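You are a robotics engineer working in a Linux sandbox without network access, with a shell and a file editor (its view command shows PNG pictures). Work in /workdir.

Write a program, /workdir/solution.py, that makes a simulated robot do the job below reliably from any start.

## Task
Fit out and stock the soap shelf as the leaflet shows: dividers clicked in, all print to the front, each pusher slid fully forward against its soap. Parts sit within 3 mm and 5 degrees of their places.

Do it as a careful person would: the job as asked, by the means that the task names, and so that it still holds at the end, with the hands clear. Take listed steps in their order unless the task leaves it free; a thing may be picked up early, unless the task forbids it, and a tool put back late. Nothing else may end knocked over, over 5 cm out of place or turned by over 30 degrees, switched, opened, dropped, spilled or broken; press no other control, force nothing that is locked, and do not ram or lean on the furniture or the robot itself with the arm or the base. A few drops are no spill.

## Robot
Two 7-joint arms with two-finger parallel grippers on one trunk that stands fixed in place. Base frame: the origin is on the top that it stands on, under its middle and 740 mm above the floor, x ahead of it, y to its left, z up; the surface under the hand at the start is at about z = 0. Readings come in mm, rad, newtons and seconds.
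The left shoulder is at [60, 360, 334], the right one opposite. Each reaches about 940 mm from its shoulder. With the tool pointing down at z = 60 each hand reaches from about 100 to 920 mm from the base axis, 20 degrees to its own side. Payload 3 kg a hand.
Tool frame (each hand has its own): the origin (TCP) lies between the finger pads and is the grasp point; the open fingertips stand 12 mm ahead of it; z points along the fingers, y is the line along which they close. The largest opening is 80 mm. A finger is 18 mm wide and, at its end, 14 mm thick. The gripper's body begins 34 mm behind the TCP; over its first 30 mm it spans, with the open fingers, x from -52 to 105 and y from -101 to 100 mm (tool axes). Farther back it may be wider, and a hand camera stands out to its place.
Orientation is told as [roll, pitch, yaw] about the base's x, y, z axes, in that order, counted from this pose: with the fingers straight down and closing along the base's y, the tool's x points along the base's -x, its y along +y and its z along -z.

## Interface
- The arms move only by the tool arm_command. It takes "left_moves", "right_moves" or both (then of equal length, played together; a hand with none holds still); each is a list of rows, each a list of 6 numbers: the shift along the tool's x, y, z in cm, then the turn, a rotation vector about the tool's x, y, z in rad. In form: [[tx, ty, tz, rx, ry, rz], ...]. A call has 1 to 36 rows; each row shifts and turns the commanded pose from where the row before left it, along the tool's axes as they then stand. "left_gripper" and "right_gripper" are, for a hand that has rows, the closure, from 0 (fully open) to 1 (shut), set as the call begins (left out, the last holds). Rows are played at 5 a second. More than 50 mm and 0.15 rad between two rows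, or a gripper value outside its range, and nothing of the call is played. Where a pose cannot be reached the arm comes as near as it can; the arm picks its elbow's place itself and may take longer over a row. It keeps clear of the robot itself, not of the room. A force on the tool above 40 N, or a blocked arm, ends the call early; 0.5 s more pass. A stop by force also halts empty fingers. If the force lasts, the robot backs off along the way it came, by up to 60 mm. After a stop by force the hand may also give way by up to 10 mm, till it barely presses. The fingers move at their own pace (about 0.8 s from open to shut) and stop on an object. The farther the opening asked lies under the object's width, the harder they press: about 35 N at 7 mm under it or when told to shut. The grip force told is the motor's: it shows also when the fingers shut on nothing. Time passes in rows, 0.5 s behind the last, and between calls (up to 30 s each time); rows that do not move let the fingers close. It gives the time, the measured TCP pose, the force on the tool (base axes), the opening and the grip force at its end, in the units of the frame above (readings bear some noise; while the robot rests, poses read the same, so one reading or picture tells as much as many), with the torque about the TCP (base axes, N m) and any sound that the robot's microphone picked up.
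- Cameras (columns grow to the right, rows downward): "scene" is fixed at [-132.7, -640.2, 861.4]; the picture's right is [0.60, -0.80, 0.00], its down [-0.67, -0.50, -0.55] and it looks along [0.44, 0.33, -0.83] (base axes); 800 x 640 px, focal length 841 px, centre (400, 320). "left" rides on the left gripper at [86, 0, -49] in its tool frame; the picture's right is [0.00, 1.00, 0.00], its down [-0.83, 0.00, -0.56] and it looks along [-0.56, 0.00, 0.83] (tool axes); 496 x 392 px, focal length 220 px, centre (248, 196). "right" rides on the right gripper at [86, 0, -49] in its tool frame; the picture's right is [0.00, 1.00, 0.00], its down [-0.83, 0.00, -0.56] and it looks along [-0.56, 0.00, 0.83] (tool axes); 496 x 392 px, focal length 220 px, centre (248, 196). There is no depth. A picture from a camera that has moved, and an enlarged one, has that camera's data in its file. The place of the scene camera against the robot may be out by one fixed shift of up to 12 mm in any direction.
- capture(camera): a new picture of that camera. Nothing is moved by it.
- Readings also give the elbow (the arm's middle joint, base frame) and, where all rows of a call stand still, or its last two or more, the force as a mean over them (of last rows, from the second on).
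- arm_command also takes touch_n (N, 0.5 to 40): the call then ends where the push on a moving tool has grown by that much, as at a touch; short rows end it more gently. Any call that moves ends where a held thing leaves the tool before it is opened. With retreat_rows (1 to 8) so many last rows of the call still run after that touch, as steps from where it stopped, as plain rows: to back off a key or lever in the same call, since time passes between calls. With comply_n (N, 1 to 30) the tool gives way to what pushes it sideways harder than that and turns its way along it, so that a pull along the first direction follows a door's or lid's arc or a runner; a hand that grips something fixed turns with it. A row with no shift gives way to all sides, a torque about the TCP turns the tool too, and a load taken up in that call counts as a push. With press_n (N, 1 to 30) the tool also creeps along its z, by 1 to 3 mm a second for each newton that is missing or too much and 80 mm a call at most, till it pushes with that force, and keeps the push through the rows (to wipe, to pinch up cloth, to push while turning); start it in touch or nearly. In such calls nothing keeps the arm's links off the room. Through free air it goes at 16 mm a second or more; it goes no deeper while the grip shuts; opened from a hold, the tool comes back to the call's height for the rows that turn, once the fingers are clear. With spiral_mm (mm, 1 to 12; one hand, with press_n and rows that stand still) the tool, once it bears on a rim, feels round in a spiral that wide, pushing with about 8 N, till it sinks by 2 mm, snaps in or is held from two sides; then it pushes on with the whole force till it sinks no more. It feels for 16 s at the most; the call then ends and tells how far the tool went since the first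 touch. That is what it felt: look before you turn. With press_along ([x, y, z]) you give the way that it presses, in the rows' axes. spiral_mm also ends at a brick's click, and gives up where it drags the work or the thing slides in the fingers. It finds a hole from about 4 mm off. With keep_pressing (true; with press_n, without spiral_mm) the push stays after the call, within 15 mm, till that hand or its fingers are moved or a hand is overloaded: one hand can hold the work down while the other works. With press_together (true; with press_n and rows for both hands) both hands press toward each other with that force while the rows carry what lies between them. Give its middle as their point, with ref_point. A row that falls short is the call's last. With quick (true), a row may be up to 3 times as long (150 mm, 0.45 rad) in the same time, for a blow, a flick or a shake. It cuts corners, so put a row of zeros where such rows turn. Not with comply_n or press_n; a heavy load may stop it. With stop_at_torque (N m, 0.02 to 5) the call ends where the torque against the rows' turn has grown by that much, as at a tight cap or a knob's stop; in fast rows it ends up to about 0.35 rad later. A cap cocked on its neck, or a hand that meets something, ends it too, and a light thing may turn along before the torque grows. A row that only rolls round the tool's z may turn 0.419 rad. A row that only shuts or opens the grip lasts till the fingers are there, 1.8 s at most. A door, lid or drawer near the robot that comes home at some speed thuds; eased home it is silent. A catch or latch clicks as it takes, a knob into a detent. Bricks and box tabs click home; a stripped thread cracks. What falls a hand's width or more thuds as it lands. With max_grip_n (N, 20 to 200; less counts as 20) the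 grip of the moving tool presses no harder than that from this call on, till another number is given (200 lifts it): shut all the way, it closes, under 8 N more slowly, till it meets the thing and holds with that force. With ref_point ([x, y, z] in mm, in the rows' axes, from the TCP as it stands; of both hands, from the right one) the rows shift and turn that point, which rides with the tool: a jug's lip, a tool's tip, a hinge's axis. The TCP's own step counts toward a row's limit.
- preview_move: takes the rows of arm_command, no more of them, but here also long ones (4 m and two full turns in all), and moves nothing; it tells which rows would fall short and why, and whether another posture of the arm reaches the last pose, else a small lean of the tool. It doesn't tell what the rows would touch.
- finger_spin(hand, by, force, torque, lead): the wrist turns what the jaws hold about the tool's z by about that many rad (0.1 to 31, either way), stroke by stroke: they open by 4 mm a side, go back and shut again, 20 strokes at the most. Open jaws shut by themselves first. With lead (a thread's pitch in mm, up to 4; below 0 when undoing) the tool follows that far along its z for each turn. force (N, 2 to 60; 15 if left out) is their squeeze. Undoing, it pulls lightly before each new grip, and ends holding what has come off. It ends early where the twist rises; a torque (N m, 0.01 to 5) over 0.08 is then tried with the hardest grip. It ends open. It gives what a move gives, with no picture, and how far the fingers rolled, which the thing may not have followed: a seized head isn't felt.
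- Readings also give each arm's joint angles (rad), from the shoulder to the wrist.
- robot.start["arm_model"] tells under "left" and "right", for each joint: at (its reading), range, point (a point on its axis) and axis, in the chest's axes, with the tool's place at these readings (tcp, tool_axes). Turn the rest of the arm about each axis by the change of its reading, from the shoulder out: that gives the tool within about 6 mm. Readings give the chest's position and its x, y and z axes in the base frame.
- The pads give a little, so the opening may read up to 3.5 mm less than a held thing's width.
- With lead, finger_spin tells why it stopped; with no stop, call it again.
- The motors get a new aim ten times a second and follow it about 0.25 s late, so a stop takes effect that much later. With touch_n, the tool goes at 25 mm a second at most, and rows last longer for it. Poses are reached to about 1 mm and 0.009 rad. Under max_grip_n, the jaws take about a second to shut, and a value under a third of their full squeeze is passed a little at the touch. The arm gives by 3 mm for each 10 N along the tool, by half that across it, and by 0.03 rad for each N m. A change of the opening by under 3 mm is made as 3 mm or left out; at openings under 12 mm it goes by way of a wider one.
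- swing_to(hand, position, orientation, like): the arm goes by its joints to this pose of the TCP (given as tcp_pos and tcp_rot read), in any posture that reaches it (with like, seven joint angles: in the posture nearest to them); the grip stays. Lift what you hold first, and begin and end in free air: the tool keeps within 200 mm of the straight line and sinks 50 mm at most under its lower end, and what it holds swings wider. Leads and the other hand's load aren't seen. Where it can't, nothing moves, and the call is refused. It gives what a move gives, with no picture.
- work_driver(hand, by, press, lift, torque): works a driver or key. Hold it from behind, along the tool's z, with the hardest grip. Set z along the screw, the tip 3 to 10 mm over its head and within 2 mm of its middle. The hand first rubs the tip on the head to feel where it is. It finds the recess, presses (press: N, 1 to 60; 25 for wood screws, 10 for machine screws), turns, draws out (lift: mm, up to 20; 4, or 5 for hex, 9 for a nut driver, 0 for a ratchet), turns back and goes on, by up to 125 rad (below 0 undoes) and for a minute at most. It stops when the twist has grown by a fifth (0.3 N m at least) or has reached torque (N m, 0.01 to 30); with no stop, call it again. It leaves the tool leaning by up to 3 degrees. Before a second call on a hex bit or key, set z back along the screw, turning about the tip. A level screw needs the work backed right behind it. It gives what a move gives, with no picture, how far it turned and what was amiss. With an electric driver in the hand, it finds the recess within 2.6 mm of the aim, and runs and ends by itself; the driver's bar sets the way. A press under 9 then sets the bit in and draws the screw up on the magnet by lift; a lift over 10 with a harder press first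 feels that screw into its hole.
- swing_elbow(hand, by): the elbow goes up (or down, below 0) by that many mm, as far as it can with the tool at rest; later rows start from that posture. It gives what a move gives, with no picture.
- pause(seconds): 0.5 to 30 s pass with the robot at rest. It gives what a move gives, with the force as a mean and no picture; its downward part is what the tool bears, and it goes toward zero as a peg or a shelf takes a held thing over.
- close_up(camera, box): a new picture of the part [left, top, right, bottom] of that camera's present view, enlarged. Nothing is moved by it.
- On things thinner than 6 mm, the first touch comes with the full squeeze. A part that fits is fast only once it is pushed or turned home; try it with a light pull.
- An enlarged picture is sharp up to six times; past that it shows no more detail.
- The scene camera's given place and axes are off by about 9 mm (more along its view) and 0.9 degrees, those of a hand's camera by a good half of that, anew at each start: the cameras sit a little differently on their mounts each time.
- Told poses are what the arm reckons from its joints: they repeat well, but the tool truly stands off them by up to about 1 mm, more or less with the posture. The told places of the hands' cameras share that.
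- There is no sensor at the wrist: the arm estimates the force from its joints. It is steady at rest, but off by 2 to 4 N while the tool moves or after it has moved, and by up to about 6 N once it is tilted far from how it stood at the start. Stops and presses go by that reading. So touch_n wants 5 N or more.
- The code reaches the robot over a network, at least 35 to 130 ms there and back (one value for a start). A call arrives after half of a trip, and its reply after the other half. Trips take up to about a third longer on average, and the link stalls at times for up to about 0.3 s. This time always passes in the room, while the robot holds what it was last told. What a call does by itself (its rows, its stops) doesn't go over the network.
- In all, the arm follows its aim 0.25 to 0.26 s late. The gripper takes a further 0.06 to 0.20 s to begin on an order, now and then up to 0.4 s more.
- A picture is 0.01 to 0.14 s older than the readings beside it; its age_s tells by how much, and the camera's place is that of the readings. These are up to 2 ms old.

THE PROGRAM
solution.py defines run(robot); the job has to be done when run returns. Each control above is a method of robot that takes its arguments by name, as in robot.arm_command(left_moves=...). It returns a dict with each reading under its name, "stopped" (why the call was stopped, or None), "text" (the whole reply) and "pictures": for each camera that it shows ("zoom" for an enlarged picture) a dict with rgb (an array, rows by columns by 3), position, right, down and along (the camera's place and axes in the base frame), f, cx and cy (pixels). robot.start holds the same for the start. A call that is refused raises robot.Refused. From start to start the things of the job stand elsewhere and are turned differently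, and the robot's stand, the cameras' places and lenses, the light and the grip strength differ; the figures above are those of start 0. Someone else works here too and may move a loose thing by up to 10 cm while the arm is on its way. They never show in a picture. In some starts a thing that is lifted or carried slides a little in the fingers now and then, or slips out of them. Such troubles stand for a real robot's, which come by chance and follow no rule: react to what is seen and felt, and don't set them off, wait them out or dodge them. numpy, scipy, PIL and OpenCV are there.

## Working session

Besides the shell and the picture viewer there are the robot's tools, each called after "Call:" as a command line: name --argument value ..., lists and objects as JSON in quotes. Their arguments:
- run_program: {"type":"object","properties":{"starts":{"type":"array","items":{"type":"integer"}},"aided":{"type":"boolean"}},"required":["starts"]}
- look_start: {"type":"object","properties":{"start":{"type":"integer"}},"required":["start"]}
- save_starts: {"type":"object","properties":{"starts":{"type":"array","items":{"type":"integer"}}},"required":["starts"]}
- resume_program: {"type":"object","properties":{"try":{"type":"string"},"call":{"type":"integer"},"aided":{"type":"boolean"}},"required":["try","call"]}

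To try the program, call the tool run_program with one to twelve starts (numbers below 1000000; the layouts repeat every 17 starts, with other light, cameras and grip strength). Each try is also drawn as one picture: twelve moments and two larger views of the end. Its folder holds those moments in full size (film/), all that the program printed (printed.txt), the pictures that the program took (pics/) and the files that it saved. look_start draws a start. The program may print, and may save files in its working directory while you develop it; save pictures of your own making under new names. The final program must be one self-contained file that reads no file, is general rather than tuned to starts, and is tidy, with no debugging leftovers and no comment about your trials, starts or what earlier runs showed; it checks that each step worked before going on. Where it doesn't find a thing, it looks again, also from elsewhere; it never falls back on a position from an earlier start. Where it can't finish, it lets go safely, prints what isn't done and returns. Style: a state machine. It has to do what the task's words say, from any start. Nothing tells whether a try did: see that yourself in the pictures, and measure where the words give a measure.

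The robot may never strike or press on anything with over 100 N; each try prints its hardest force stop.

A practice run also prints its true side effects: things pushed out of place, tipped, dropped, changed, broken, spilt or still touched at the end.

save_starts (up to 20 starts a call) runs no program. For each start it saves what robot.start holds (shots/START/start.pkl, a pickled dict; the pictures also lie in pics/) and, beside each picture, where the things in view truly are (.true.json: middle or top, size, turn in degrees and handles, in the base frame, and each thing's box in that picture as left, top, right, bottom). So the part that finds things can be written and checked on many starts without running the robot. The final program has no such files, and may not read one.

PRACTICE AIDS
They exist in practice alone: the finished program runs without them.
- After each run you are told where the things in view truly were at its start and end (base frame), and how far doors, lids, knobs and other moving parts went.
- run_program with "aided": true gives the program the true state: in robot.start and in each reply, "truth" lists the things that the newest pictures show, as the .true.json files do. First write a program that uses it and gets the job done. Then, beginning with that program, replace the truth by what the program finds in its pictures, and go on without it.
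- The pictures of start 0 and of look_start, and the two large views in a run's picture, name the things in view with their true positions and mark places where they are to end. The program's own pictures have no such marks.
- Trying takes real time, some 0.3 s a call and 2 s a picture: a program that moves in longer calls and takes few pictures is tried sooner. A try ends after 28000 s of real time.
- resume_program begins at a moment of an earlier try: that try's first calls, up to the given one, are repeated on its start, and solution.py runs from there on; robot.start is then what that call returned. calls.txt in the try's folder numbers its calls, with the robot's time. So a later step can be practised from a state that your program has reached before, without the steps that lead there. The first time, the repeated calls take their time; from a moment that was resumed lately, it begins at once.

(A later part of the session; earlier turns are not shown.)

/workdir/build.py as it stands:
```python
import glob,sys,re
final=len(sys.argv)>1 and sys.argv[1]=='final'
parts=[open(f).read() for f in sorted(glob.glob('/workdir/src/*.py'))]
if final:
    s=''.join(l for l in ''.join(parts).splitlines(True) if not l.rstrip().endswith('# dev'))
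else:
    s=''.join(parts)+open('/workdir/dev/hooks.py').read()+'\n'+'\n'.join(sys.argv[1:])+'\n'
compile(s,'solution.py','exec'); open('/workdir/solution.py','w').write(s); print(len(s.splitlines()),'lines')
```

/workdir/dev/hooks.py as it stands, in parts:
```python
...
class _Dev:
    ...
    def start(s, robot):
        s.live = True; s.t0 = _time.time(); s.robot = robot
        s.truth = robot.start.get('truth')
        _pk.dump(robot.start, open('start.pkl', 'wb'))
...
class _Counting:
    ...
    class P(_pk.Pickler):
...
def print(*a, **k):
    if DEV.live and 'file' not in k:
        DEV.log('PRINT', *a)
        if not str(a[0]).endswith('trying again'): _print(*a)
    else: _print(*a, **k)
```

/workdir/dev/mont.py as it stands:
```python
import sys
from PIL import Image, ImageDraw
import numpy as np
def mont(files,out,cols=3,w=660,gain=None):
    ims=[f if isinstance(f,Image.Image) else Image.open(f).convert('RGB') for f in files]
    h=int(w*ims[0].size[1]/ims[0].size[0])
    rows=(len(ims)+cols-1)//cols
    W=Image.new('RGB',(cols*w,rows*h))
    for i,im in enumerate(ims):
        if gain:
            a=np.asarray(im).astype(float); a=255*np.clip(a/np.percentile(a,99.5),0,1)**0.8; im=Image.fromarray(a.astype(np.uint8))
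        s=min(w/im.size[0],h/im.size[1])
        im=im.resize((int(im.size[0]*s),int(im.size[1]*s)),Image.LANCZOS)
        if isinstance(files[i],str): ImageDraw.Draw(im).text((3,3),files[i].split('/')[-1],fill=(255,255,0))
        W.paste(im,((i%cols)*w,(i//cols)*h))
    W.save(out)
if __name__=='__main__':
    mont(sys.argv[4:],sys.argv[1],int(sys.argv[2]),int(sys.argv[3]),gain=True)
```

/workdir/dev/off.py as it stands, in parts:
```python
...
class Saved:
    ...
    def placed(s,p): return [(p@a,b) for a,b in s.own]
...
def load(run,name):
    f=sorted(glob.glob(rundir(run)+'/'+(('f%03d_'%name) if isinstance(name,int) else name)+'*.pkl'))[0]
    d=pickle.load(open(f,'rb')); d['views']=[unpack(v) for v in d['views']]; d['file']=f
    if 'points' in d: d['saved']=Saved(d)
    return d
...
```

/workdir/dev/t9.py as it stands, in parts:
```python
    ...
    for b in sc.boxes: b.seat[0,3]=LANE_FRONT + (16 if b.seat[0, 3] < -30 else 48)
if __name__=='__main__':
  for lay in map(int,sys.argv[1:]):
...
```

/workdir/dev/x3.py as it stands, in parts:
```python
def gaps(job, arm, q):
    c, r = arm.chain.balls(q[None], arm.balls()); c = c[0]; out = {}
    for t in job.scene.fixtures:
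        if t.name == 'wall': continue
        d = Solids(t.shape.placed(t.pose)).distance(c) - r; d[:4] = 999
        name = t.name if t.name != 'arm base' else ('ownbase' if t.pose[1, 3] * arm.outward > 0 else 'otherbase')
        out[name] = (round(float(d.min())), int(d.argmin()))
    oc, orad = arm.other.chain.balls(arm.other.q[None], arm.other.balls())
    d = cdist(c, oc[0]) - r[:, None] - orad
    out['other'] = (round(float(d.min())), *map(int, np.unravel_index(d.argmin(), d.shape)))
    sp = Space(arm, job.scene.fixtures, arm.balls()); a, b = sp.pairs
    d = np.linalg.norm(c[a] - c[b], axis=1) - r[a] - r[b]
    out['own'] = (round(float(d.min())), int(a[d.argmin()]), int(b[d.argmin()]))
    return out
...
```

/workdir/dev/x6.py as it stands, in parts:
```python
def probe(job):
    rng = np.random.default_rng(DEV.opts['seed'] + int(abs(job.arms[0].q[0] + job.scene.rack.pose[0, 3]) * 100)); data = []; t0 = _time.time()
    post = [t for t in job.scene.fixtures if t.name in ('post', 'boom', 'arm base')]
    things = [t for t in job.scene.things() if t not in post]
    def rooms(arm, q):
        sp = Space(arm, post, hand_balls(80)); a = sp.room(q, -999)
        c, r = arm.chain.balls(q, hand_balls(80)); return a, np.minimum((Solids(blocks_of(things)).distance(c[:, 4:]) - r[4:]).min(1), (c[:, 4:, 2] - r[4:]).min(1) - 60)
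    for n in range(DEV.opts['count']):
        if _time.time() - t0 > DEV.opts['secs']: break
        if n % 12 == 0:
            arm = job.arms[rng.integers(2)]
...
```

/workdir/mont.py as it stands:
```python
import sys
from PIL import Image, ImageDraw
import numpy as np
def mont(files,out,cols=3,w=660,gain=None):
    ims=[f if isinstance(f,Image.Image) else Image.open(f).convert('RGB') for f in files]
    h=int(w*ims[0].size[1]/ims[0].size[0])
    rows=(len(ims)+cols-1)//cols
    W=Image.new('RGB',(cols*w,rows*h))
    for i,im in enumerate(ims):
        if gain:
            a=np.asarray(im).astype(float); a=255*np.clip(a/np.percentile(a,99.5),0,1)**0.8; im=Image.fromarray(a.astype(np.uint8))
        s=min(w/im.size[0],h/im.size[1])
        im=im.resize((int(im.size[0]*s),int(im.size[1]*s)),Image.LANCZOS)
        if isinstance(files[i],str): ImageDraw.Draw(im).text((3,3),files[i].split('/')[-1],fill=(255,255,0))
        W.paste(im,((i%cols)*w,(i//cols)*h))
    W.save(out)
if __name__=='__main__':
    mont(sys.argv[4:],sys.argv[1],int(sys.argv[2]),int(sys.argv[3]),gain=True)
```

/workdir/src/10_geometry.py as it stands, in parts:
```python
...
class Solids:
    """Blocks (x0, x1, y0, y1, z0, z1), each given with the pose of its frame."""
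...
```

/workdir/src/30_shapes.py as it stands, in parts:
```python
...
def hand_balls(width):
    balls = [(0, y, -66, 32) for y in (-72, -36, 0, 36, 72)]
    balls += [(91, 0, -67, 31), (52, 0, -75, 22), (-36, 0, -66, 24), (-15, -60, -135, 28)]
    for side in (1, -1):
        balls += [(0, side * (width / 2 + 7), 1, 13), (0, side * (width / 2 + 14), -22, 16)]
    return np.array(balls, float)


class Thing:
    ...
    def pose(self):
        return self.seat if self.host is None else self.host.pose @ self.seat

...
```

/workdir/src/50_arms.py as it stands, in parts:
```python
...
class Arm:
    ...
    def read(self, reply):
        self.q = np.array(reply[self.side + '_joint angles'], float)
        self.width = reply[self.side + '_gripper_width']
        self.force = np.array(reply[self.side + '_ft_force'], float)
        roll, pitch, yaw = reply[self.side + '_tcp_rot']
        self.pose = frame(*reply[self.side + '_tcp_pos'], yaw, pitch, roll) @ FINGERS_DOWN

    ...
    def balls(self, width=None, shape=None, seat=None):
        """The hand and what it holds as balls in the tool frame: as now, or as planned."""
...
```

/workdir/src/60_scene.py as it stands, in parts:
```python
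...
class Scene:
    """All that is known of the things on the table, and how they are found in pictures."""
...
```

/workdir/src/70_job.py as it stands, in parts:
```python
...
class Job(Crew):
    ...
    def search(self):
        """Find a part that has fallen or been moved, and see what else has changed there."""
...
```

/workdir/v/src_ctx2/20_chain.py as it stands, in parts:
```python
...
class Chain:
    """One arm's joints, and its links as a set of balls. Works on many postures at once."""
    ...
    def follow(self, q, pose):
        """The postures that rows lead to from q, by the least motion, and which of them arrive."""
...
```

```bash
cd /workdir && cat src/45_fallen.py; cat dev/hooks.py; cat dev/off.py dev/show.py dev/t21.py
```

```text
def paints_of(thing):
    """The paints that a thing shows, its own first."""
    return {DIVIDER: ['white', 'slate'], STOP: ['slate', 'white'], SIGN: ['red', 'white', 'rose'],
            BOX: [thing.flavour, 'white', 'slate'], TICKET: [thing.flavour, 'white'],
            PUSHER: ['orange', 'red'], RACK: [], HOLDER: [], STAND: []
            }.get(thing.shape, ['white', 'slate'])


class Hunt:
    """The search for a part in any pose, by the patches of its paint that nothing else explains."""

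    def __init__(self, views, part, things):
        self.views, self.shape = views, part.shape
        self.blocks = blocks_of(things)
        self.maps = [self.votes(view, part, things) for view in views]

    def votes(self, view, part, things):
        """Pictures of the known things' depth, and of what speaks for (+1) or against the part."""
        paint, owners = paints_of(part)[0], [t for t in things for _ in t.shape.blocks]
        depth, number = view.render(self.blocks + view.hands)
        hands = len(view.hands)
        alike = [paint in paints_of(t) for t in owners] + [True] * hands + [False]
        printed = [t.shape is LEAFLET or t.shape is BOX and t.flavour == paint for t in owners]
        printed = np.array(printed + [False] * (hands + 1))
        surface = np.array([k + 1 if t.shape is SHELF else 0 for k, t in enumerate(owners)]
                           + [0] * (hands + 1))
        patches = view.cue('patches')
        counts = np.zeros((patches.max() + 1, len(surface)))
        np.add.at(counts, (patches, surface[number]), np.array(alike)[number])
        explained = counts.max(1) > 0.75 * np.bincount(patches.ravel())
        nearest = ndimage.distance_transform_edt(patches == 0, return_indices=True)[1]
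        news = np.float32(~explained[patches[tuple(nearest)]] & ~printed[number])
        own = view.cue(paint)
        if part.shape in (BOX, TICKET, SIGN):
            print_on_it = cv2.dilate(own * news, np.ones((15, 15), np.uint8)) * view.cue('white')
            own = np.maximum(view.cue('whole ' + paint), print_on_it)
        return cv2.erode(depth, np.ones((3, 3), np.uint8)), own * (1 + 1.2 * news) - 1.2

    def lookup(self, k, local, votes):
        """The votes at points in a camera's frame, and whether the points are in sight."""
        view, z = self.views[k], np.maximum(local[..., 2], 1)
        u, v = ((local[..., j] * np.float32(view.f) / z + np.float32(view.centre[j] + 0.5)) for j in (0, 1))
        inside = (u > 0) & (u < view.size[0]) & (v > 0) & (v < view.size[1])
        pixel = np.int32(v * inside) * view.size[0] + np.int32(u * inside)
        return votes.ravel()[pixel], inside & (z < self.maps[k][0].ravel()[pixel] + 3)

    def blurred(self, width, around):
        """The pictures of the votes, smoothed over so many mm at that point."""
        return [cv2.GaussianBlur(votes, (0, 0), np.clip(
                    width * view.f / np.linalg.norm(around - view.pose[:3, 3]), 0.5, 12))
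                for view, (_, votes) in zip(self.views, self.maps)]

    def seeds(self, around, reach, count):
        """The points in space that most of the views speak for."""
        grid = np.mgrid[-reach:reach:7, -reach:reach:7, 2:120:9].reshape(3, -1).T + around * (1, 1, 0)
        total, seen = np.zeros((2, len(grid)))
        for k, votes in enumerate(self.blurred(5, around)):
            vote, sight = self.lookup(k, np.float32(apply(inverse(self.views[k].pose), grid)), votes)
            total, seen = total + vote * sight, seen + sight
        worth, found = total / (seen + 1), []
        for _ in range(count):
            best = grid[worth.argmax()]
            found.append(best)
            worth[np.linalg.norm(grid - best, axis=1) < 28] = -9
        return np.array(found)

    def worth(self, rots, middles, blurred, solids):
        """How much the votes speak for each pose, less for sinking into things or floating."""
        points, normals = self.shape.skin
        points, total = points - np.float32(self.shape.middle), 0
        for k, votes in enumerate(blurred):
            seat = np.float32(inverse(self.views[k].pose))
            turned, shifts = (seat[:3, :3] @ rots).swapaxes(1, 2), np.float32(apply(seat, middles))
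            area = np.maximum(-times(turned, unit(shifts)) @ normals.T, 0)
            vote, sight = self.lookup(k, points @ turned + shifts[:, None], votes)
            total += (area * vote * sight).sum(1)
        outer = np.r_[points[::6], np.float32(self.shape.corners - self.shape.middle) * 0.9]
        outer = outer @ rots.swapaxes(1, 2) + middles[:, None]
        gap = np.minimum(solids.distance(outer), outer[..., 2])
        return (total / len(blurred) / (abs(normals).sum(0).max() / 2)
                - 0.03 * np.clip(-gap, 0, 3).mean(1) - 0.01 * np.maximum(gap.min(1) - 5, 0))

    def roam(self, seeds, solids):
        """Poses that start in all attitudes at the seeds and improve by ever smaller random steps."""
        random, size = np.random.default_rng(0), np.linalg.norm(self.shape.high - self.shape.low)
        square = Rotation.create_group('O').as_matrix()[random.integers(24, size=1600)]
        rots = np.float32(np.r_[turn(Z, random.uniform(0, 7, 1600)) @ square,
                                Rotation.from_quat(random.normal(size=(800, 4))).as_matrix()])
        middles = np.float32(seeds[random.integers(len(seeds), size=2400)]
                             + random.normal(0, size / 8, (2400, 3)) * (1, 1, 0.3))
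        for scale in (1, 0.8, 0.6, 0.45, 0.3, 0.2, 0.15, 0.1, 0.05, 0.03):
            keep, brood = int(4 + 66 * scale), int(min(30 / scale, 100))
            blurred = self.blurred(4 * scale, seeds[0])
            best = np.argsort(-self.worth(rots, middles, blurred, solids))[:keep]
            noise = random.normal(0, scale, (keep * brood, 6)) * (random.random((keep * brood, 6)) < 0.5)
            noise[::brood] = 0
            turns = np.float32(Rotation.from_rotvec(noise[:, 3:] * 0.35).as_matrix())
            rots = turns @ rots[best].repeat(brood, 0)
            middles = middles[best].repeat(brood, 0) + np.float32(noise[:, :3] * size / 7)
            worth = self.worth(rots, middles, blurred, solids).reshape(keep, brood)
            best = worth.argmax(1) + brood * np.arange(keep)
            rots, middles = rots[best], middles[best]
        poses = np.tile(np.eye(4), (len(rots), 1, 1))
        poses[:, :3, :3], poses[:, :3, 3] = orthonormal(np.float64(rots)), middles
        return list(poses @ frame(*-self.shape.middle))

    def run(self, around, reach, guesses):
        """The likeliest pose near a point or at one of the guesses, or None if none is likely."""
        shape, seeds = self.shape, self.seeds(around, reach, 4)
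        spots = np.array([*seeds, *(pose[:3, 3] for pose in guesses)])
        near = Solids(self.blocks).gaps(spots).min(0) < np.linalg.norm(shape.high - shape.low)
        solids = Solids([TABLE] + list(itertools.compress(self.blocks, near)))
        poses = self.roam(seeds, solids)
        if shape is STOP:
            poses += [pose @ frame(y=23, z=23, roll=np.pi / 2) for pose in poses[:2]]
        fits = [Fit(self.views, shape, pose, (5, 5, 5, 0.12, 0.12, 0.12), self.blocks, shape.middle)
                for pose in poses + guesses]
        poses = np.float32([fit.pose @ frame(*shape.middle) for fit in fits])
        worth = self.worth(poses[:, :3, :3], poses[:, :3, 3], self.blurred(0.3, seeds[0]), solids)
        support = np.array([fit.support for fit in fits])
        best = (worth + support * ramp(worth, 0, 0.1)).argmax()
        DEV.log('   hunt', [(round(float(s), 2), round(float(f), 2)) for s, f in zip(worth, support)])  # dev
        DEV.fit('hunt', fits[best])  # dev
        return fits[best].pose if worth[best] > 0.06 and support[best] > 0.55 else None


import pickle as _pk, time as _time, os as _os
from PIL import Image as _Image, ImageDraw as _Draw
np.set_printoptions(precision=2, suppress=True, linewidth=200)
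class _Dev:
    n = 0; t = 0.0; truth = None; live = False; calls = 0; opts = {}; quiet = False
    def start(s, robot):
        s.live = True; s.t0 = _time.time(); s.robot = robot
        s.truth = robot.start.get('truth')
        _pk.dump(robot.start, open('start.pkl', 'wb'))
    def log(s, *a):
        if not s.live:
            if not s.quiet: print(*a)
            return
        with open('log.txt', 'a') as f: print(*a, file=f)
    def reply(s, arm, r):
        s.t = r['time_s']; s.calls += 1
        keep = [l for l in r['text'].split('\n') if not l.startswith(('left_', 'right_', 'time_s', 'chest', 'left joints', 'right joints')) and l.strip()]
        s.text = ' | '.join(keep)
    def glide(s, arm, target, stopped, options):
        e = arm.pose[:3, 3] - target[:3, 3]; r = Rotation.from_matrix(arm.pose[:3, :3] @ target[:3, :3].T).as_rotvec() * 1e3
        s.log('    glide', arm.side[0], target[:3, 3].round(1), 'err', e.round(1), r.round(), 'F', arm.force.round(), 'w', arm.width, options or '', s.text.replace('the force on the tool changed by as much as was asked', 'TOUCH').split('; the commanded')[0][:200])
    def swing(s, arm, q, pose, stopped):
        dq = abs(arm.q - q).max()
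        if dq > 0.05 or stopped or len(s.text) > 150: s.log('    swing', arm.side[0], pose[:3, 3].round(), q, 'dq %.2f' % dq, stopped or '', s.text[:250])
    def state(s, job, state):
        s.log('== %s  call %d t=%.0f real=%.0f' % (state.__name__, s.count, s.t, _time.time() - getattr(s, 't0', 0)))
        if s.live and state.__name__ not in ('survey', 'calibrate', 'take_stock'): _snapshot(job, state)
    def found(s, thing, pose):
        if pose is not None and thing.shape in (DIVIDER, STOP, SIGN, BOX, TICKET) and thing.seat is not None: s.held(thing)
        s.log('  found', thing.name, None if pose is None else (pose[:3, 3].round(1), round(float(np.degrees(yaw_of(pose))), 1)))
    def pack(s, v):
        return dict(rgb=v.rgb, tool=v.tool, f=v.f, centre=v.centre, hands=v.hands, mount=v.camera.mount, table=v.camera.table)
    def fit(s, name, fit, save=True):
        s.n += 1
        s.log('   fit %03d' % s.n, name, 'sup %.2f n %d' % (fit.support, fit.visible), 'd', fit.change[:3], (fit.change[3:] * 1e3).round(1))
        if s.live and save:
            shape = [k for k, v in globals().items() if v is fit.shape]
            _pk.dump(dict(views=[s.pack(v) for v in fit.views], shape=shape[0] if shape else None, guess=fit.guess, pose=fit.pose, spread=fit.spread, blocks=fit.blocks, pivot=fit.pivot,
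                          points=fit.shape.points, ways=fit.shape.ways, own=fit.shape.placed(np.eye(4))), open('f%03d_%s.pkl' % (s.n, name.replace(' ', '_')), 'wb'))
    def true_of(s, part):
        kind = {DIVIDER: 'divider', STOP: 'front stop', SIGN: 'sign', BOX: '%s soap box' % part.flavour, TICKET: '%s soap ticket' % part.flavour}[part.shape]
        c = [t for t in s.truth or [] if kind in t['name'] and 'centre' in t]
        return min(c, key=lambda t: np.linalg.norm(t['centre'] - part.middle())) if c else None
    def held(s, part):
        t = s.true_of(part)
        if t:
            d = (t['centre'] - part.middle()) @ part.pose[:3, :3]
            s.log('   TRUE', part.name, 'd', d.round(1), 'tilt', t['tilt'], 'believed %.1f' % np.degrees(np.arccos(min(1, part.pose[2, 2]))), 'OFF' if np.linalg.norm(d) > 2.5 else '')
    def offset(s, job): return np.eye(4)
    def look(s, name, job, arm, part, pose):
        if s.opts.get('looks'):
            s.fit(name, Fit([arm.look(apply(pose, part.shape.corners))], part.shape, pose, (2, 2, 1, .02, .02, .02), job.scene.near(pose, part), pivot=(inverse(pose) @ arm.pose)[:3, 3]))
    def views(s, name, views):
        if s.live: _pk.dump(dict(views=[s.pack(v) for v in views]), open('v_%s.pkl' % name, 'wb'))
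    def scene(s, job):
        s.views('survey', job.views)
        if s.live: _pk.dump([(t.name, t.pose) for t in job.scene.things()], open('scene.pkl', 'wb'))
DEV = _Dev()

class _Counting:
    def __init__(s, robot): s._r = robot; s.start = robot.start; s.Refused = robot.Refused
    def __getattr__(s, name):
        f = getattr(s._r, name)
        def call(*a, **k):
            DEV.count += 1
            r = f(*a, **k)
            if 'truth' in r and r['truth']: DEV.truth = r['truth']
            return r
        return call
DEV.count = 0
def _named():
    return {id(v): k for k, v in globals().items() if isinstance(v, (type, Shape)) and not k.startswith('_') and getattr(v, '__module__', '').split('.')[0] not in ('scipy', 'builtins')}
def _snapshot(job, state):
    names = _named()
    class P(_pk.Pickler):
        def persistent_id(s, o):
            if isinstance(o, _Counting): return 'ROBOT'
            if isinstance(o, View): return 'NONE'
            return names.get(id(o))
    with open('s%04d_%s.pkl' % (DEV.count, state.__name__), 'wb') as f: P(f).dump((job, state.__name__, DEV.count, DEV.n))
def _restore(path, robot):
    class U(_pk.Unpickler):
        def persistent_load(s, k): return robot if k == 'ROBOT' else None if k == 'NONE' else globals()[k]
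    job, name, DEV.count, DEV.n = U(open(path, 'rb')).load()
    return job, name
def run(robot):
    DEV.start(robot); robot = _Counting(robot)
    if 'resume' in DEV.opts:
        job, name = _restore(DEV.opts['resume'], robot)
        for k, v in DEV.opts.get('set', {}).items(): setattr(job, k, v)
        if 'script' in DEV.opts: return DEV.opts['script'](job)
        job.run(getattr(job, DEV.opts.get('state', name)))
    else:
        job = Job(robot)
        if 'script' in DEV.opts:
            state = job.survey
            while state != job.next_step: state = state()
            return DEV.opts['script'](job)
        job.run(job.survey)
_print = print
def print(*a, **k):
    if DEV.live and 'file' not in k:
        DEV.log('PRINT', *a)
        if not str(a[0]).endswith('trying again'): _print(*a)
    else: _print(*a, **k)
import pickle,time,json,glob,os,sys
for _f in sorted(glob.glob('/workdir/src/*.py'))+['/workdir/dev/hooks.py']: exec(compile(open(_f).read(),_f,'exec'))
from PIL import Image, ImageDraw
from mont import mont
LAY=json.load(open('/workdir/v/layouts.json'))
def unpack(d):
    c=Camera.__new__(Camera); c.mount=d['mount']; c.table=d['table']; c.drawn=frame(86.0, 0.0, -49.0, pitch=-0.5975) @ frame(yaw=np.pi / 2)
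    v=View.__new__(View); v.camera=c; v.rgb=d['rgb']; v.hands=d['hands']; v.tool=d['tool']; v.f=d['f']; v.centre=d['centre']; v.size=np.array(v.rgb.shape[1::-1]); v.cache={}
    return v
class Saved:
    def __init__(s,d): s.points,s.ways,s.own=d['points'],d['ways'],d['own']
    def placed(s,p): return [(p@a,b) for a,b in s.own]
def rundir(r):
    if os.path.isdir('/workdir/runs/'+r): return '/workdir/runs/'+r
    return sorted(glob.glob('/workdir/runs/%s*'%r))[-1] if not os.path.isdir(r) else r
def load(run,name):
    f=sorted(glob.glob(rundir(run)+'/'+(('f%03d_'%name) if isinstance(name,int) else name)+'*.pkl'))[0]
    d=pickle.load(open(f,'rb')); d['views']=[unpack(v) for v in d['views']]; d['file']=f
    if 'points' in d: d['saved']=Saved(d)
    return d
def gray(a,s=1): return Image.fromarray(np.uint8(np.clip(a*255*s,0,255))).convert('RGB')
def draw(v,items,up=2,blocks=(),label='',every=1):
    a=v.rgb.astype(float); a=255*np.clip(a/np.percentile(a,99.5),0,1)**0.7
    im=Image.fromarray(a.astype(np.uint8)).resize((a.shape[1]*up,a.shape[0]*up),Image.BICUBIC); d=ImageDraw.Draw(im)
    B=list(blocks)+[x for s,p in items for x in s.placed(p)]
    for k,(s,p) in enumerate(items):
        px,ok=v.sees(apply(p,s.points[::every]),B)
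        for u in (px[ok]+.5)*up-.5: d.rectangle([u[0]-.6,u[1]-.6,u[0]+.6,u[1]+.6],fill=[(255,0,0),(0,255,255),(255,0,255)][k%3])
    d.text((4,4),label,fill=(255,255,0))
    return im
from off import *
run=sys.argv[1]; cols=int(sys.argv[2]); w=int(sys.argv[3]); ims=[]
for a in sys.argv[4:]:
    k,_,j=a.partition(':'); ds=[load(run,int(x)) for x in k.split('+')]; d=ds[0]
    for i,v in enumerate(d['views']):
        if j=='' or str(i) in j: ims.append(draw(v,[(e['saved'],e['pose']) for e in ds],2 if w>500 else 1,d['blocks'] if len(ds)==1 else (),os.path.basename(d['file'])))
mont(ims,'/workdir/v/a.png',cols,w)
from off import *
ims=[]
for run,name in [a.split(':') for a in sys.argv[1:]]:
    d=load(run,int(name)); ims.append(draw(d['views'][-1],[],1,(),os.path.basename(d['file'])))
mont(ims,'/workdir/v/a.png',3,496)
```

```bash
cd /workdir && python3 build.py final && cd dev && cat > t30.py <<'EOF'
from off import *
rows=[]
for s in (1,13,15):
    D=pickle.load(open('/workdir/runs/025_start%d/probe.pkl'%s,'rb')); st=pickle.load(open('/workdir/runs/025_start%d/start.pkl'%s,'rb'))
    print(s,len(D),collections.Counter(str(d['why'])[:70] for d in D))
    for d in D[:3]: print('   ',d.get('preview'), len(d['ok']), len(d.get('poses',[])))
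EOF
python3 t30.py; cd ..; grep -h "shelf" runs/024_start9/log.txt | grep fit | tail -5;  grep -h "shelf" runs/024_start13/log.txt | grep fit | awk '$5<0.7' | head
```

```text
2313 lines
1 189 Counter({'it found no way there; nothing moved': 73, 'other posture': 55, 'travel': 39, 'None': 22})
    right hand would fall short: row 12 (row 12: the arm would meet the other arm; short by 8.0 mm and 0.017 rad; no clear posture reaches the last pose from here; it does with the tool turned by [0.157, 0.209, 0.0] rad about the base axes) 11 13
    right hand would fall short: row 12, 13 (row 12: the arm would meet the other arm; short by 7.0 mm and 0.017 rad; another posture of the arm reaches the last pose) 0 14
    every row is in reach 2 15
13 265 Counter({'travel': 143, 'it found no way there; nothing moved': 55, 'other posture': 47, 'None': 20})
    right hand would fall short: row 15, 16 (row 15: the arm would meet the other arm; short by 5.0 mm and 0.0 rad; no clear posture reaches the last pose from here; it does with the tool turned by [-0.192, 0.192, 0.0] rad about the base axes) 14 17
    None 0 0
    every row is in reach 1 21
15 222 Counter({'travel': 77, 'other posture': 64, 'it found no way there; nothing moved': 62, 'None': 19})
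    every row is in reach 10 14
    every row is in reach 12 17
    every row is in reach 10 15
   fit 265 shelf sup 1.00 n 333 d [-0.9  -0.21 -0.18] [-0.6 -0.9 -2.7]
   fit 267 shelf sup 0.00 n 0 d [0. 0. 0.] [0. 0. 0.]
   fit 268 shelf sup 0.92 n 1937 d [ 0.6   0.1  -0.35] [-0.  -0.   3.5]
   fit 270 shelf sup 0.99 n 333 d [-0.9   0.12 -0.32] [-0.3 -0.8 -3.2]
   fit 272 shelf sup 0.00 n 0 d [0. 0. 0.] [0. 0. 0.]
   fit 090 shelf sup 0.00 n 0 d [0. 0. 0.] [0. 0. 0.]
   fit 093 shelf sup 0.00 n 0 d [0. 0. 0.] [0. 0. 0.]
   fit 096 shelf sup 0.00 n 0 d [0. 0. 0.] [0. 0. 0.]
   fit 099 shelf sup 0.00 n 0 d [0. 0. 0.] [0. 0. 0.]
   fit 102 shelf sup 0.00 n 0 d [0. 0. 0.] [0. 0. 0.]
   fit 105 shelf sup 0.00 n 0 d [0. 0. 0.] [0. 0. 0.]
   fit 146 shelf sup 0.00 n 0 d [0. 0. 0.] [0. 0. 0.]
   fit 151 shelf sup 0.00 n 0 d [0. 0. 0.] [0. 0. 0.]
   fit 156 shelf sup 0.00 n 0 d [0. 0. 0.] [0. 0. 0.]
   fit 161 shelf sup 0.00 n 0 d [0. 0. 0.] [0. 0. 0.]
```

```bash
cd /workdir/dev && python3 t21.py 024_start9:267 024_start9:272 024_start9:270 024_start13:90 024_start13:146 024_start13:151; cd ..; grep -B12 -m1 "fit 267" runs/024_start9/log.txt | grep -v refused | cut -c1-200;  grep -B8 -m1 "fit 090" runs/024_start13/log.txt | grep -v refused| cut -c1-200
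```

```text
   review front stop [274.  84.] 0.93 384
   review front stop [273. 216.] 0.78 395
== hold  call 1713 t=2565 real=1384
   TRUE rose ticket d [ 1.1 -0.6 -1. ] tilt 5 believed 5.5 
   fit 264 held rose ticket sup 0.85 n 232 d [-0.   -0.02  0.03] [0.1 0.6 0.1]
== carry  call 1714 t=2565 real=1385
    swing r [525. -77. 276.] [ 0.71  0.04 -0.12  2.19 -0.23  0.89 -1.03] dq 0.17  
== insert  call 1720 t=2577 real=1391
   fit 265 shelf sup 1.00 n 333 d [-0.9  -0.21 -0.18] [-0.6 -0.9 -2.7]
   TRUE rose ticket d [ 0.9  0.4 -0.9] tilt 1 believed 0.1 
   fit 266 held rose ticket sup 0.87 n 232 d [-0.19 -0.   -0.19] [-0.4  1.5 -3.1]
    glide r [232.7 215.3  66.8] err [-0.2  1.4 -0.6] [-1.  0.  2.] F [ 4. -2. -0.] w 51.5  
   fit 267 shelf sup 0.00 n 0 d [0. 0. 0.] [0. 0. 0.]
    glide r [164.7 219.2 201. ] err [-0.3  0.2  0.3] [0. 0. 0.] F [ 1.  1. -2.] w 57.9  
== hold  call 419 t=580 real=259
   TRUE ocean soap d [-1.8  0.4 -0.3] tilt 0 believed 0.1 
   fit 089 held ocean soap sup 0.94 n 207 d [-0.05 -0.4   1.51] [0.1 2.3 1.2]
== carry  call 420 t=580 real=260
    swing r [355.  90. 225.] [ 0.65  0.05  0.35  2.36 -0.26  0.57 -0.08] dq 0.07  
    swing r [356.  36. 212.] [ 0.71 -0.03  0.23  2.49 -0.29  0.54  0.54] dq 0.16  
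== insert  call 425 t=588 real=263
   fit 090 shelf sup 0.00 n 0 d [0. 0. 0.] [0. 0. 0.]
```

View /workdir/v/a.png

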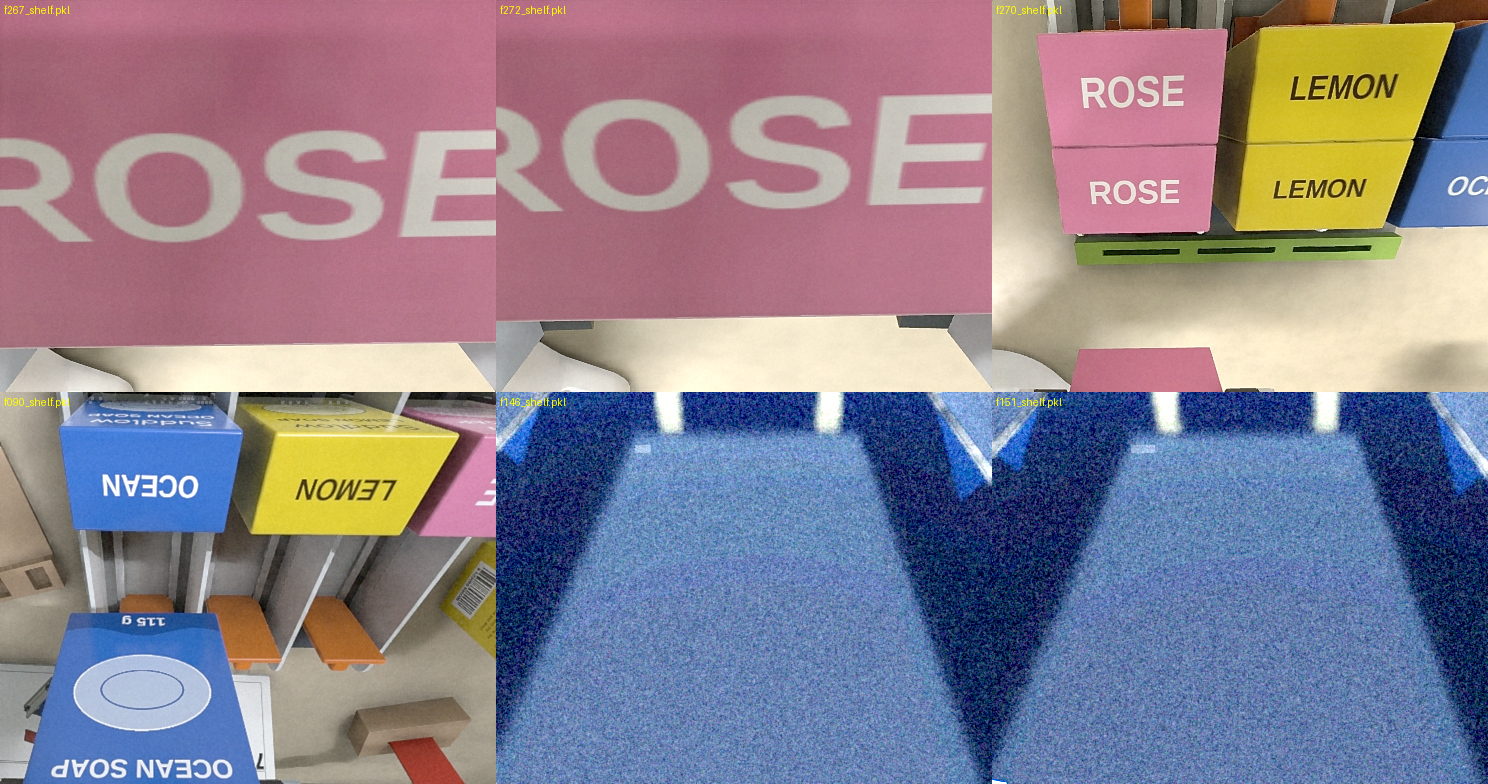

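```bash
cd /workdir/dev && cat > t30.py <<'EOF'
from off import *
import re
sc=Scene(); FIX=[t for t in sc.fixtures if t.name!='wall']
def gaps(ch,och,q,oq):
    hb=hand_balls(80); c,r=ch.balls(q[None],hb); c=c[0]; oc,orr=och.balls(oq[None],hb); oc=oc[0]
    out={}
    d=cdist(c,oc)-r[:,None]-orr; i,j=np.unravel_index(d.argmin(),d.shape); out['other']=(d.min(),i,j)
    link=np.r_[ch.ball_link,np.full(len(hb),7)]; m=(link[:,None]>=5)&(link<=1)|(link[:,None]==7)&(link<=3)
    d=np.where(m,cdist(c,c)-r[:,None]-r,999); i,j=np.unravel_index(d.argmin(),d.shape); out['own']=(d.min(),i,j)
    for t in FIX:
        d=Solids(t.shape.placed(t.pose)).gaps(c[4:])-r[4:,None]; i,j=np.unravel_index(d.argmin(),d.shape)
        nm=t.name if t.name!='arm base' else ('ownbase' if t.pose[1,3]*ch.shoulder[1]>0 else 'otherbase')
        out[nm]=(d.min(),i+4,j)
    return out
SW=[];RW=[]
for s in (1,13,15):
    D=pickle.load(open('/workdir/runs/025_start%d/probe.pkl'%s,'rb')); st=pickle.load(open('/workdir/runs/025_start%d/start.pkl'%s,'rb'))
    CH={k:Chain(st,k) for k in ('left','right')}
    for d in D:
        if d['why']=='travel': continue
        ch=CH[d['side']]; och=CH['left' if d['side']=='right' else 'right']
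        okq=d['ok'][-1] if d['ok'] else d['start']
        SW.append((ch,och,d['other'],okq,d['bad'],d['why'],len(d['ok']),d))
        m=re.search(r'\(row (\d+): ([^;]*);',d.get('preview',''))
        q=d['start'][None]; qs=[q[0]]
        for p in d['poses'][1:]:
            q,_=ch.follow(q,p); qs.append(q[0])
        RW.append((ch,och,d['other'],qs,int(m.group(1)) if m else None,m.group(2) if m else None))
pickle.dump(1,open('/tmp/x','wb'))
if __name__=='__main__':
    T=collections.defaultdict(list)
    for ch,och,oq,okq,bad,why,n,d in SW:
        g=gaps(ch,och,okq if bad is None else bad,oq); k=min(g,key=lambda k:g[k][0]-(28 if k=='other' else 0))
        T[k].append((int(g[k][1]),int(g[k][2]),round(float(g[k][0])),'ok' if bad is None else why[0]))
    for k,v in T.items():
        print(k); P=collections.defaultdict(list)
        for i,j,g,w in v: P[i,j].append('%d%s'%(g,'+' if w=='ok' else ''))
        print('  ',' '.join('%s:[%s]'%(str(p).replace(' ',''),','.join(sorted(x,key=lambda s:int(s.strip('+'))))) for p,x in sorted(P.items())))
    print('ROWS'); T=collections.defaultdict(list)
    for ch,och,oq,qs,row,why in RW:
        g=gaps(ch,och,qs[row] if row else qs[-1],oq); k=min(g,key=lambda k:g[k][0]-(28 if k=='other' else 0))
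        T[k,why].append((int(g[k][1]),int(g[k][2]),round(float(g[k][0]))))
    for k,v in T.items():
        print(k); P=collections.defaultdict(list)
        for i,j,g in v: P[i,j].append(g)
        print('  ',' '.join('%s:%s'%(str(p).replace(' ',''),str(sorted(x)).replace(' ','')) for p,x in sorted(P.items())))
EOF
python3 t30.py
```

```text
other
   (0,22):[81,82] (2,21):[87] (5,25):[68,86] (7,13):[8,17,29,35+,49] (7,14):[77,81] (7,15):[29+] (8,16):[9] (9,2):[66] (11,0):[21+,26,30,85,87,87] (11,17):[77] (12,0):[3,6,6,14+,16,16,17,18,19,19+,22+,23,23,24,25,25,25,26+,26,27,27,29+,29,30,33,33,33,76,82,82,83,84,84,85,86,86,86,86,87,87] (12,2):[25,26+,27+,103] (12,29):[12+] (13,0):[85,86] (13,2):[73,76,86,87] (13,22):[2+] (13,25):[67] (14,0):[5,7+,78,86,86] (14,2):[14+,33+,39,42+,97,107] (15,0):[7,27,82,86] (15,2):[24,26,58,99,105] (16,0):[26+,70] (16,2):[14+,48] (17,0):[0,12,17,21,21,85] (17,1):[13+,31,92] (17,2):[18+,25+,27+,45+,45+,76,107] (21,0):[12+,13,15,17,21,27+,27,28,35+,84,85] (21,1):[13,17,18,19,22+,27,34,38,59,62,70,74,83] (21,2):[19+,19,19+,28+,41+,46+,104] (22,0):[-4+,5,9,15+,17+,18,21+,23+,26+,29,50,71,83,83,83,86,86,87,87] (22,1):[19,25+,26,76,84,85] (22,2):[17+,22+,29+,31+,63] (22,22):[11+] (24,0):[43] (24,2):[39+] (25,0):[-7,15,17+,20] (25,1):[69] (25,2):[23+,43+,64,70,78]
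boom
   (6,0):[-10,-10,-6,-1,4,4+,6,7,24,41,49,52,54,54,54,54,55,55,56,56,56,57,58,59,59,59,60,60] (7,0):[-12,-6,-5,-2+,0,0,1,1,2,3,3,3,4,5,6,8,9,9,11,11,12,14,17,17,18,22,31,34,34,41,42,43,45,47,52,55,55,56,57,57,57,57,57,58,58,58,59,59,59,59] (8,0):[-18,-16,-15,-14,-10,-10,-10,-7,-7,-6,-5,-3,4,5,5,5,5,6,9,10,10,12,15,16,23,44,47,49,53,55,56,58,58,59,59,59,59,60,68] (9,0):[2,6,11,14,21,29,41,48,49,55,56] (10,0):[-13,-8,-8,-7,-6,-5+,-4,-3,-1,33,54,54,56] (11,0):[-9,-7+,-1,-1,6,50,57] (12,0):[-9,-6,-2,-2,-1+,0,9,37,42,55,55,58,60] (13,0):[-4,0,0,1,2,59] (14,0):[-3+] (17,0):[-7+,-5,-3,-2+,3,33,35,41,58] (21,0):[-12,-6,-4+,1,46,53,53] (22,0):[-9+,-4,46,51,55,56,56,56,57,58,59] (25,0):[-2]
own
   (14,0):[9,27,53] (14,2):[54] (21,2):[55] (22,2):[51] (25,1):[21,52] (25,2):[55]
otherbase
   (17,2):[-14,21] (21,2):[18,39,46] (22,2):[-18,63]
post
   (22,1):[-6+,50,57] (26,1):[-10,9,13,55,70,75] (28,1):[-7+,25,27,34,44,60]
ownbase
   (21,2):[16]
ROWS
('other', 'the arm would meet the other arm')
   (5,25):[37] (7,13):[20,22] (11,0):[9,20] (12,0):[-6,-5,0,6,7,9,11,11,14,16,19,19,19,21,22,26,27,27] (12,4):[19,26] (13,2):[68,75] (14,0):[5] (15,0):[7,17,21,28,59] (15,2):[26] (16,0):[6,11,13,18,20] (16,2):[27] (17,0):[0,12,21,21] (17,1):[13] (17,2):[27] (21,0):[-2,2,6,13,15,21,22,27,28] (21,1):[11,13,15,19,27,32,34,47] (21,2):[19,27] (22,0):[2,5,14,18,23] (22,1):[2,13,19,24,53,57] (24,0):[36] (25,0):[-7,9,20] (25,1):[17] (25,2):[13]
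('boom', None)
   (6,0):[-21,-17,-10,-5,-3,2,6,12,17,17,19,21] (7,0):[-22,-20,-18,-13,-12,-12,-11,-10,-7,-7,-6,-6,-5,-4,-4,-3,3,3,8,12] (8,0):[-24,-20,-18,-16,-14,-10,-10,-10,-8,-7,-6,-4,-4,-4,-3,-3,1,2,3,3,4,5,6,6,6,7,8,10,11,12,13,16,19,19,21,24,25,39] (9,0):[-10,-8,-4,-1,1] (10,0):[-36,-34,-26,-24,-18,-17,-15,-14,-12,-12,-9,-4,-4,-4,4,8,8,10] (11,0):[-21,-20,-15,-9,-7,-6,1] (12,0):[-34,-28,-26,-6,-6,-2,-1,0] (13,0):[-8,-5,4] (14,0):[-3] (17,0):[-7,-2] (21,0):[-4] (22,0):[-10,-10,-9,-9,0]
('other', None)
   (7,13):[13,30,33,49,54] (7,14):[66] (7,15):[49] (8,15):[43] (9,22):[39] (11,0):[-4,-1,20,24] (12,0):[-6,-2,-1,0,3,3,3,4,8,9,13,15,16,17,18,19,19,19,21,23,24,25,25,26,28,28] (12,1):[9] (12,2):[26,28,35] (12,29):[12] (13,2):[41] (13,17):[13] (13,22):[6] (13,25):[6] (14,0):[8,27] (14,2):[14,27,27,34,42] (15,2):[17,39,46,47] (16,0):[26] (16,2):[15,16] (17,0):[17,19,25] (17,1):[13,19,25,42] (17,2):[13,16,19,25,27,44,45] (17,17):[12] (21,0):[-3,7,11,13,23,27,32,35] (21,1):[0,8,21] (21,2):[18,19,20,21,26,28,38,41,46] (22,0):[-2,0,3,4,8,8,16,17,18,21,24,27] (22,1):[3,15,19,21,22,24,25,25,26,27] (22,2):[15,17,22,22,25,29,31,32] (22,22):[11] (24,0):[21] (24,2):[29,39] (25,0):[16,20] (25,2):[15,23,40,42,46]
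('boom', "the arm would meet the robot's body")
   (9,0):[4,22] (11,0):[-19] (12,0):[-18,-6,-6] (13,0):[-12,-10,-2] (17,0):[-10,-5,-3,-3] (21,0):[-12,-12,-7,-6,-5,-2,2,25] (22,0):[-21,-19,-18,-16,-11,24,35] (25,0):[-2] (26,0):[-12] (28,0):[-7]
('own', "the arm would meet the robot's body")
   (14,0):[6,9,9,10] (14,2):[5] (25,1):[21,25]
('other', "the arm would meet the robot's body")
   (14,2):[25] (14,4):[21] (17,1):[31] (17,2):[43] (22,1):[26] (25,1):[3] (25,2):[40]
('otherbase', "the arm would meet the robot's body")
   (17,2):[15] (21,2):[39]
('otherbase', 'the arm would meet the other arm')
   (17,2):[-14] (21,2):[-9,0,11]
('post', None)
   (22,1):[-5] (26,1):[-9] (28,1):[-11,-8,-7,-3]
('otherbase', None)
   (22,2):[-18]
('own', None)
   (22,2):[-8]
('ownbase', "the arm would meet the robot's body")
   (21,2):[16]
('boom', 'the arm would meet the other arm')
   (7,0):[-24,-19,-16,-15,-12,-4,-1,3,4,6,10,13] (8,0):[-22] (13,0):[3]
('post', "the arm would meet the robot's body")
   (26,1):[-10,6,39]
```

```bash
cd /workdir/dev && cat > t31.py <<'EOF'
exec(open('t30.py').read().split("if __name__")[0])
T=collections.defaultdict(list)
for ch,och,oq,okq,bad,why,n,d in SW:
    if bad is None or why[0]!='i': continue
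    g=gaps(ch,och,bad,oq); k=min(g,key=lambda k:g[k][0]-(28 if k=='other' else 0))
    T[k].append((int(g[k][1]),int(g[k][2]),round(float(g[k][0])),n))
    if g[k][0]-(28 if k=='other' else 0)>15: print(d['side'][0],k,int(g[k][1]),int(g[k][2]),round(float(g[k][0])),'n',n,bad,'ot%.1f'%oq[0],{a:round(float(b[0])) for a,b in g.items() if b[0]<110},'back' in d)
for k,v in T.items():
    print(k); P=collections.defaultdict(list)
    for i,j,g,w in v: P[i,j].append(g)
    print('  ',' '.join('%s:%s'%(str(p).replace(' ',''),str(sorted(x)).replace(' ','')) for p,x in sorted(P.items())))
EOF
python3 t31.py | cut -c1-900; cd ..; for r in runs/024_start*; do echo $r $(grep -c refused $r/log.txt) $(grep -c "preview" $r/log.txt); done; grep -h "preview" runs/024_start*/log.txt | cut -c1-140 | sed 's/[0-9.]\+/N/g' | sort | uniq -c | sort -rn | head -5
```

```text
l otherbase 17 2 21 n 6 [ 1.51  0.65 -0.22  1.76  0.11  0.92 -0.1 ] ot0.5 {'other': 56, 'boom': 81, 'otherbase': 21} False
l boom 8 0 23 n 11 [ 2.28  0.71 -1.1   2.1   0.88  0.86  1.68] ot-0.8 {'other': 77, 'boom': 23, 'otherbase': 72} False
l other 13 2 87 n 3 [ 0.96  1.18  0.59  0.84 -0.61  1.3  -3.25] ot-0.8 {'other': 87, 'otherbase': 108} False
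l other 22 2 63 n 7 [ 1.65  0.67 -0.59  1.59  0.4   1.04  1.29] ot-0.8 {'other': 63, 'boom': 73, 'otherbase': 97} False
l other 21 1 62 n 4 [ 1.14  1.16  0.29  0.74 -0.27  1.13 -3.45] ot0.7 {'other': 62, 'boom': 108, 'otherbase': 82} False
r ownbase 21 2 16 n 7 [ 2.69 -0.1  -1.96  2.84 -2.71 -0.43  0.5 ] ot0.5 {'own': 27, 'post': 108, 'ownbase': 16} False
l boom 7 0 18 n 7 [-1.36 -1.22  2.06  1.06  0.9   1.24  0.89] ot0.2 {'other': 82, 'boom': 18, 'otherbase': 99} False
l post 28 1 44 n 3 [ 1.37  0.07  0.11  2.58 -0.12  0.38 -1.68] ot0.7 {'other': 100, 'post': 44, 'boom': 76, 'otherbase': 101} False
l boom 9 0 29 n 5 [-0.34 -0.57  1.67  2.31  0.56  1.02  1.88] ot0.7 {'other': 84, 'post': 107, 'boom': 29, 'otherbase': 84} False
l boom 21 0 46 n 2 [ 0.17 -0.44  1.3   2.49  0.72  0.97  1.47] ot0.7 {'other': 95, 'post': 104, 'boom': 46} False
r own 25 1 21 n 5 [ 1.42  0.57 -1.46  2.78 -2.72 -0.46 -1.47] ot-0.3 {'own': 21, 'ownbase': 43} False
l boom 21 0 53 n 1 [ 0.4  -0.22  1.1   2.61  0.42  0.63  1.67] ot0.1 {'other': 102, 'post': 70, 'boom': 53} False
l boom 7 0 22 n 6 [-1.4  -0.97  2.4   1.28  0.64  1.13  0.1 ] ot0.1 {'other': 80, 'boom': 22, 'otherbase': 92} False
l other 25 2 70 n 6 [-0.32 -0.21  1.81  2.48  0.13  0.68  1.69] ot0.1 {'other': 70, 'post': 60, 'boom': 71, 'otherbase': 103} False
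l other 25 2 64 n 7 [ 0.9   0.62  0.5   1.68 -0.18  0.92 -1.48] ot0.1 {'other': 64, 'otherbase': 40} False
l boom 9 0 41 n 3 [-0.22 -0.56  1.65  2.53  0.75  0.84  1.68] ot0.1 {'other': 71, 'post': 46, 'boom': 41} False
l other 13 2 76 n 5 [ 1.48  0.76 -0.26  1.53  0.04  1.31 -0.29] ot0.1 {'other': 76, 'boom': 76, 'otherbase': 58} False
l other 22 1 76 n 2 [ 1.31  1.28 -0.05  0.6  -0.05  1.29  1.29] ot0.1 {'other': 76, 'boom': 68, 'ownbase': 110, 'otherbase': 49} False
l otherbase 21 2 39 n 3 [-2.32 -1.27 -2.14  1.   -1.    1.48 -3.06] ot0.1 {'other': 68, 'ownbase': 102, 'otherbase': 39} False
l boom 17 0 33 n 4 [-2.63  0.59 -2.02  2.87  0.63  0.8  -0.89] ot0.0 {'other': 61, 'post': 51, 'boom': 33} False
l post 28 1 34 n 6 [-2.36 -0.15 -2.42  2.51 -0.58  0.52 -0.89] ot0.0 {'other': 79, 'post': 34, 'boom': 37, 'otherbase': 96} False
l boom 7 0 17 n 8 [-1.   -0.8   2.08  1.79  0.7   1.11  1.88] ot0.0 {'other': 72, 'boom': 17, 'otherbase': 76} False
l other 13 25 67 n 3 [ 0.36 -0.76  1.38  2.94  0.92  0.72 -1.67] ot0.0 {'other': 67, 'post': 68, 'boom': 71} False
l boom 9 0 48 n 2 [-0.11 -0.7   1.59  2.66  1.05  0.77  1.28] ot0.0 {'other': 78, 'post': 54, 'boom': 48} False
l other 13 2 73 n 5 [ 1.42  0.86 -0.2   1.3   0.16  0.93  0.1 ] ot0.0 {'other': 73, 'boom': 76, 'otherbase': 68} False
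l otherbase 21 2 18 n 6 [ 1.02  0.67  0.34  1.59 -0.11  1.21 -2.66] ot0.0 {'other': 54, 'otherbase': 18} False
l other 9 2 66 n 6 [-1.36 -1.45  1.52  0.9   1.54  1.67  1.09] ot0.2 {'other': 66, 'boom': 46, 'ownbase': 93, 'otherbase': 84} False
l other 21 1 70 n 4 [ 0.82  1.01  0.76  1.18 -0.66  1.1  -3.45] ot-0.3 {'other': 70, 'otherbase': 53} False
l boom 9 0 21 n 8 [-0.32 -0.66  1.58  2.24  0.8   1.3   0.3 ] ot0.5 {'other': 62, 'boom': 21, 'otherbase': 98} False
l boom 7 0 31 n 5 [ 1.68  0.97 -0.66  1.01  0.41  1.22 -2.27] ot0.5 {'other': 62, 'boom': 31, 'otherbase': 105} False
l boom 22 0 46 n 2 [-0.48 -0.38  1.94  2.51  0.39  0.58  0.9 ] ot0.2 {'other': 96, 'post': 56, 'boom': 46} False
l other 16 2 48 n 10 [-0.4  -0.29  1.89  2.26  0.05  0.93  1.87] ot0.5 {'other': 48, 'boom': 60, 'otherbase': 67} False
l boom 7 0 41 n 3 [-1.52 -1.11  2.42  1.03  0.61  1.21  1.09] ot0.7 {'other': 74, 'boom': 41, 'otherbase': 89} False
l other 14 0 78 n 1 [ 1.45  1.07 -0.38  0.71 -0.27  1.31  1.49] ot0.7 {'other': 78, 'boom': 65} False
l other 21 1 59 n 5 [ 0.68  1.01  0.87  1.41 -0.82  0.87 -3.25] ot-0.3 {'other': 59, 'otherbase': 32} False
l other 13 2 86 n 3 [ 1.13  0.88  0.26  1.08 -0.48  0.87 -2.46] ot-0.3 {'other': 86} False
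l boom 7 0 17 n 7 [-1.36 -1.23  2.05  1.    1.09  1.14 -0.29] ot0.5 {'other': 74, 'boom': 17, 'otherbase': 99} False
r post 28 1 27 n 5 [-0.46  0.66  1.76  2.83 -1.29  0.78 -0.89] ot-0.8 {'post': 27, 'boom': 28} False
l boom 8 0 15 n 8 [-0.88 -0.83  1.97  2.    0.38  0.94  1.68] ot0.7 {'boom': 15} False
l boom 22 0 56 n 0 [-0.78 -0.18  2.22  2.57 -0.18  0.32  1.51] ot0.7 {'other': 105, 'post': 70, 'boom': 56, 'otherbase': 98} False
other
   (7,13):[8,17,29] (8,16):[9] (9,2):[66] (11,0):[26,30] (12,0):[3,6,6,16,16,17,18,19,23,23,24,25,25,25,26,27,27,29,30,33,33,33] (12,2):[25] (13,2):[73,76,86,87] (13,25):[67] (14,0):[5,78] (14,2):[39] (15,0):[7,27] (15,2):[26] (16,2):[48] (17,0):[0,12,17,21,21] (17,1):[31] (21,0):[13,15,17,21,27,28] (21,1):[13,17,18,19,27,34,38,59,62,70] (21,2):[19] (22,0):[5,9,18,29] (22,1):[19,26,76] (22,2):[63] (24,0):[43] (25,0):[-7,15,20] (25,2):[64,70]
boom
   (6,0):[-10,-10,-6,-1,4,6,7] (7,0):[-12,-6,-5,0,0,1,1,2,3,3,4,5,6,8,9,9,11,11,12,14,17,17,18,22,31,41] (8,0):[-18,-16,-15,-14,-10,-10,-10,-7,-7,-6,-5,-3,4,5,5,5,5,6,9,10,10,12,15,23] (9,0):[2,6,11,21,29,41,48] (10,0):[-13,-8,-8,-7,-6,-4,-3,-1] (11,0):[-9,-1,-1] (12,0):[-9,-6,-2,-2,0] (13,0):[-4,0,0,1,2] (17,0):[-5,-3,3,33] (21,0):[-12,-6,1,46,53] (22,0):[-4,46,56] (25,0):[-2]
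own
   (14,0):[9] (25,1):[21]
otherbase
   (17,2):[-14,21] (21,2):[18,39] (22,2):[-18]
ownbase
   (21,2):[16]
post
   (26,1):[-10,13] (28,1):[27,34,44]
runs/024_start1 20 0
runs/024_start13 18 0
runs/024_start2 52 2
runs/024_start9 57 7
      6    preview left hand would fall short: row N, N, N (row N: the arm would meet the robot's body; short by N mm and N rad; no clear postur
      2    preview left hand would fall short: row N, N, N, N (row N: the arm would meet the robot's body; short by N mm and N rad; another post
      1    preview left hand would fall short: row N, N, N (row N: the arm would meet the robot's body; short by N mm and N rad; no clear postu
```

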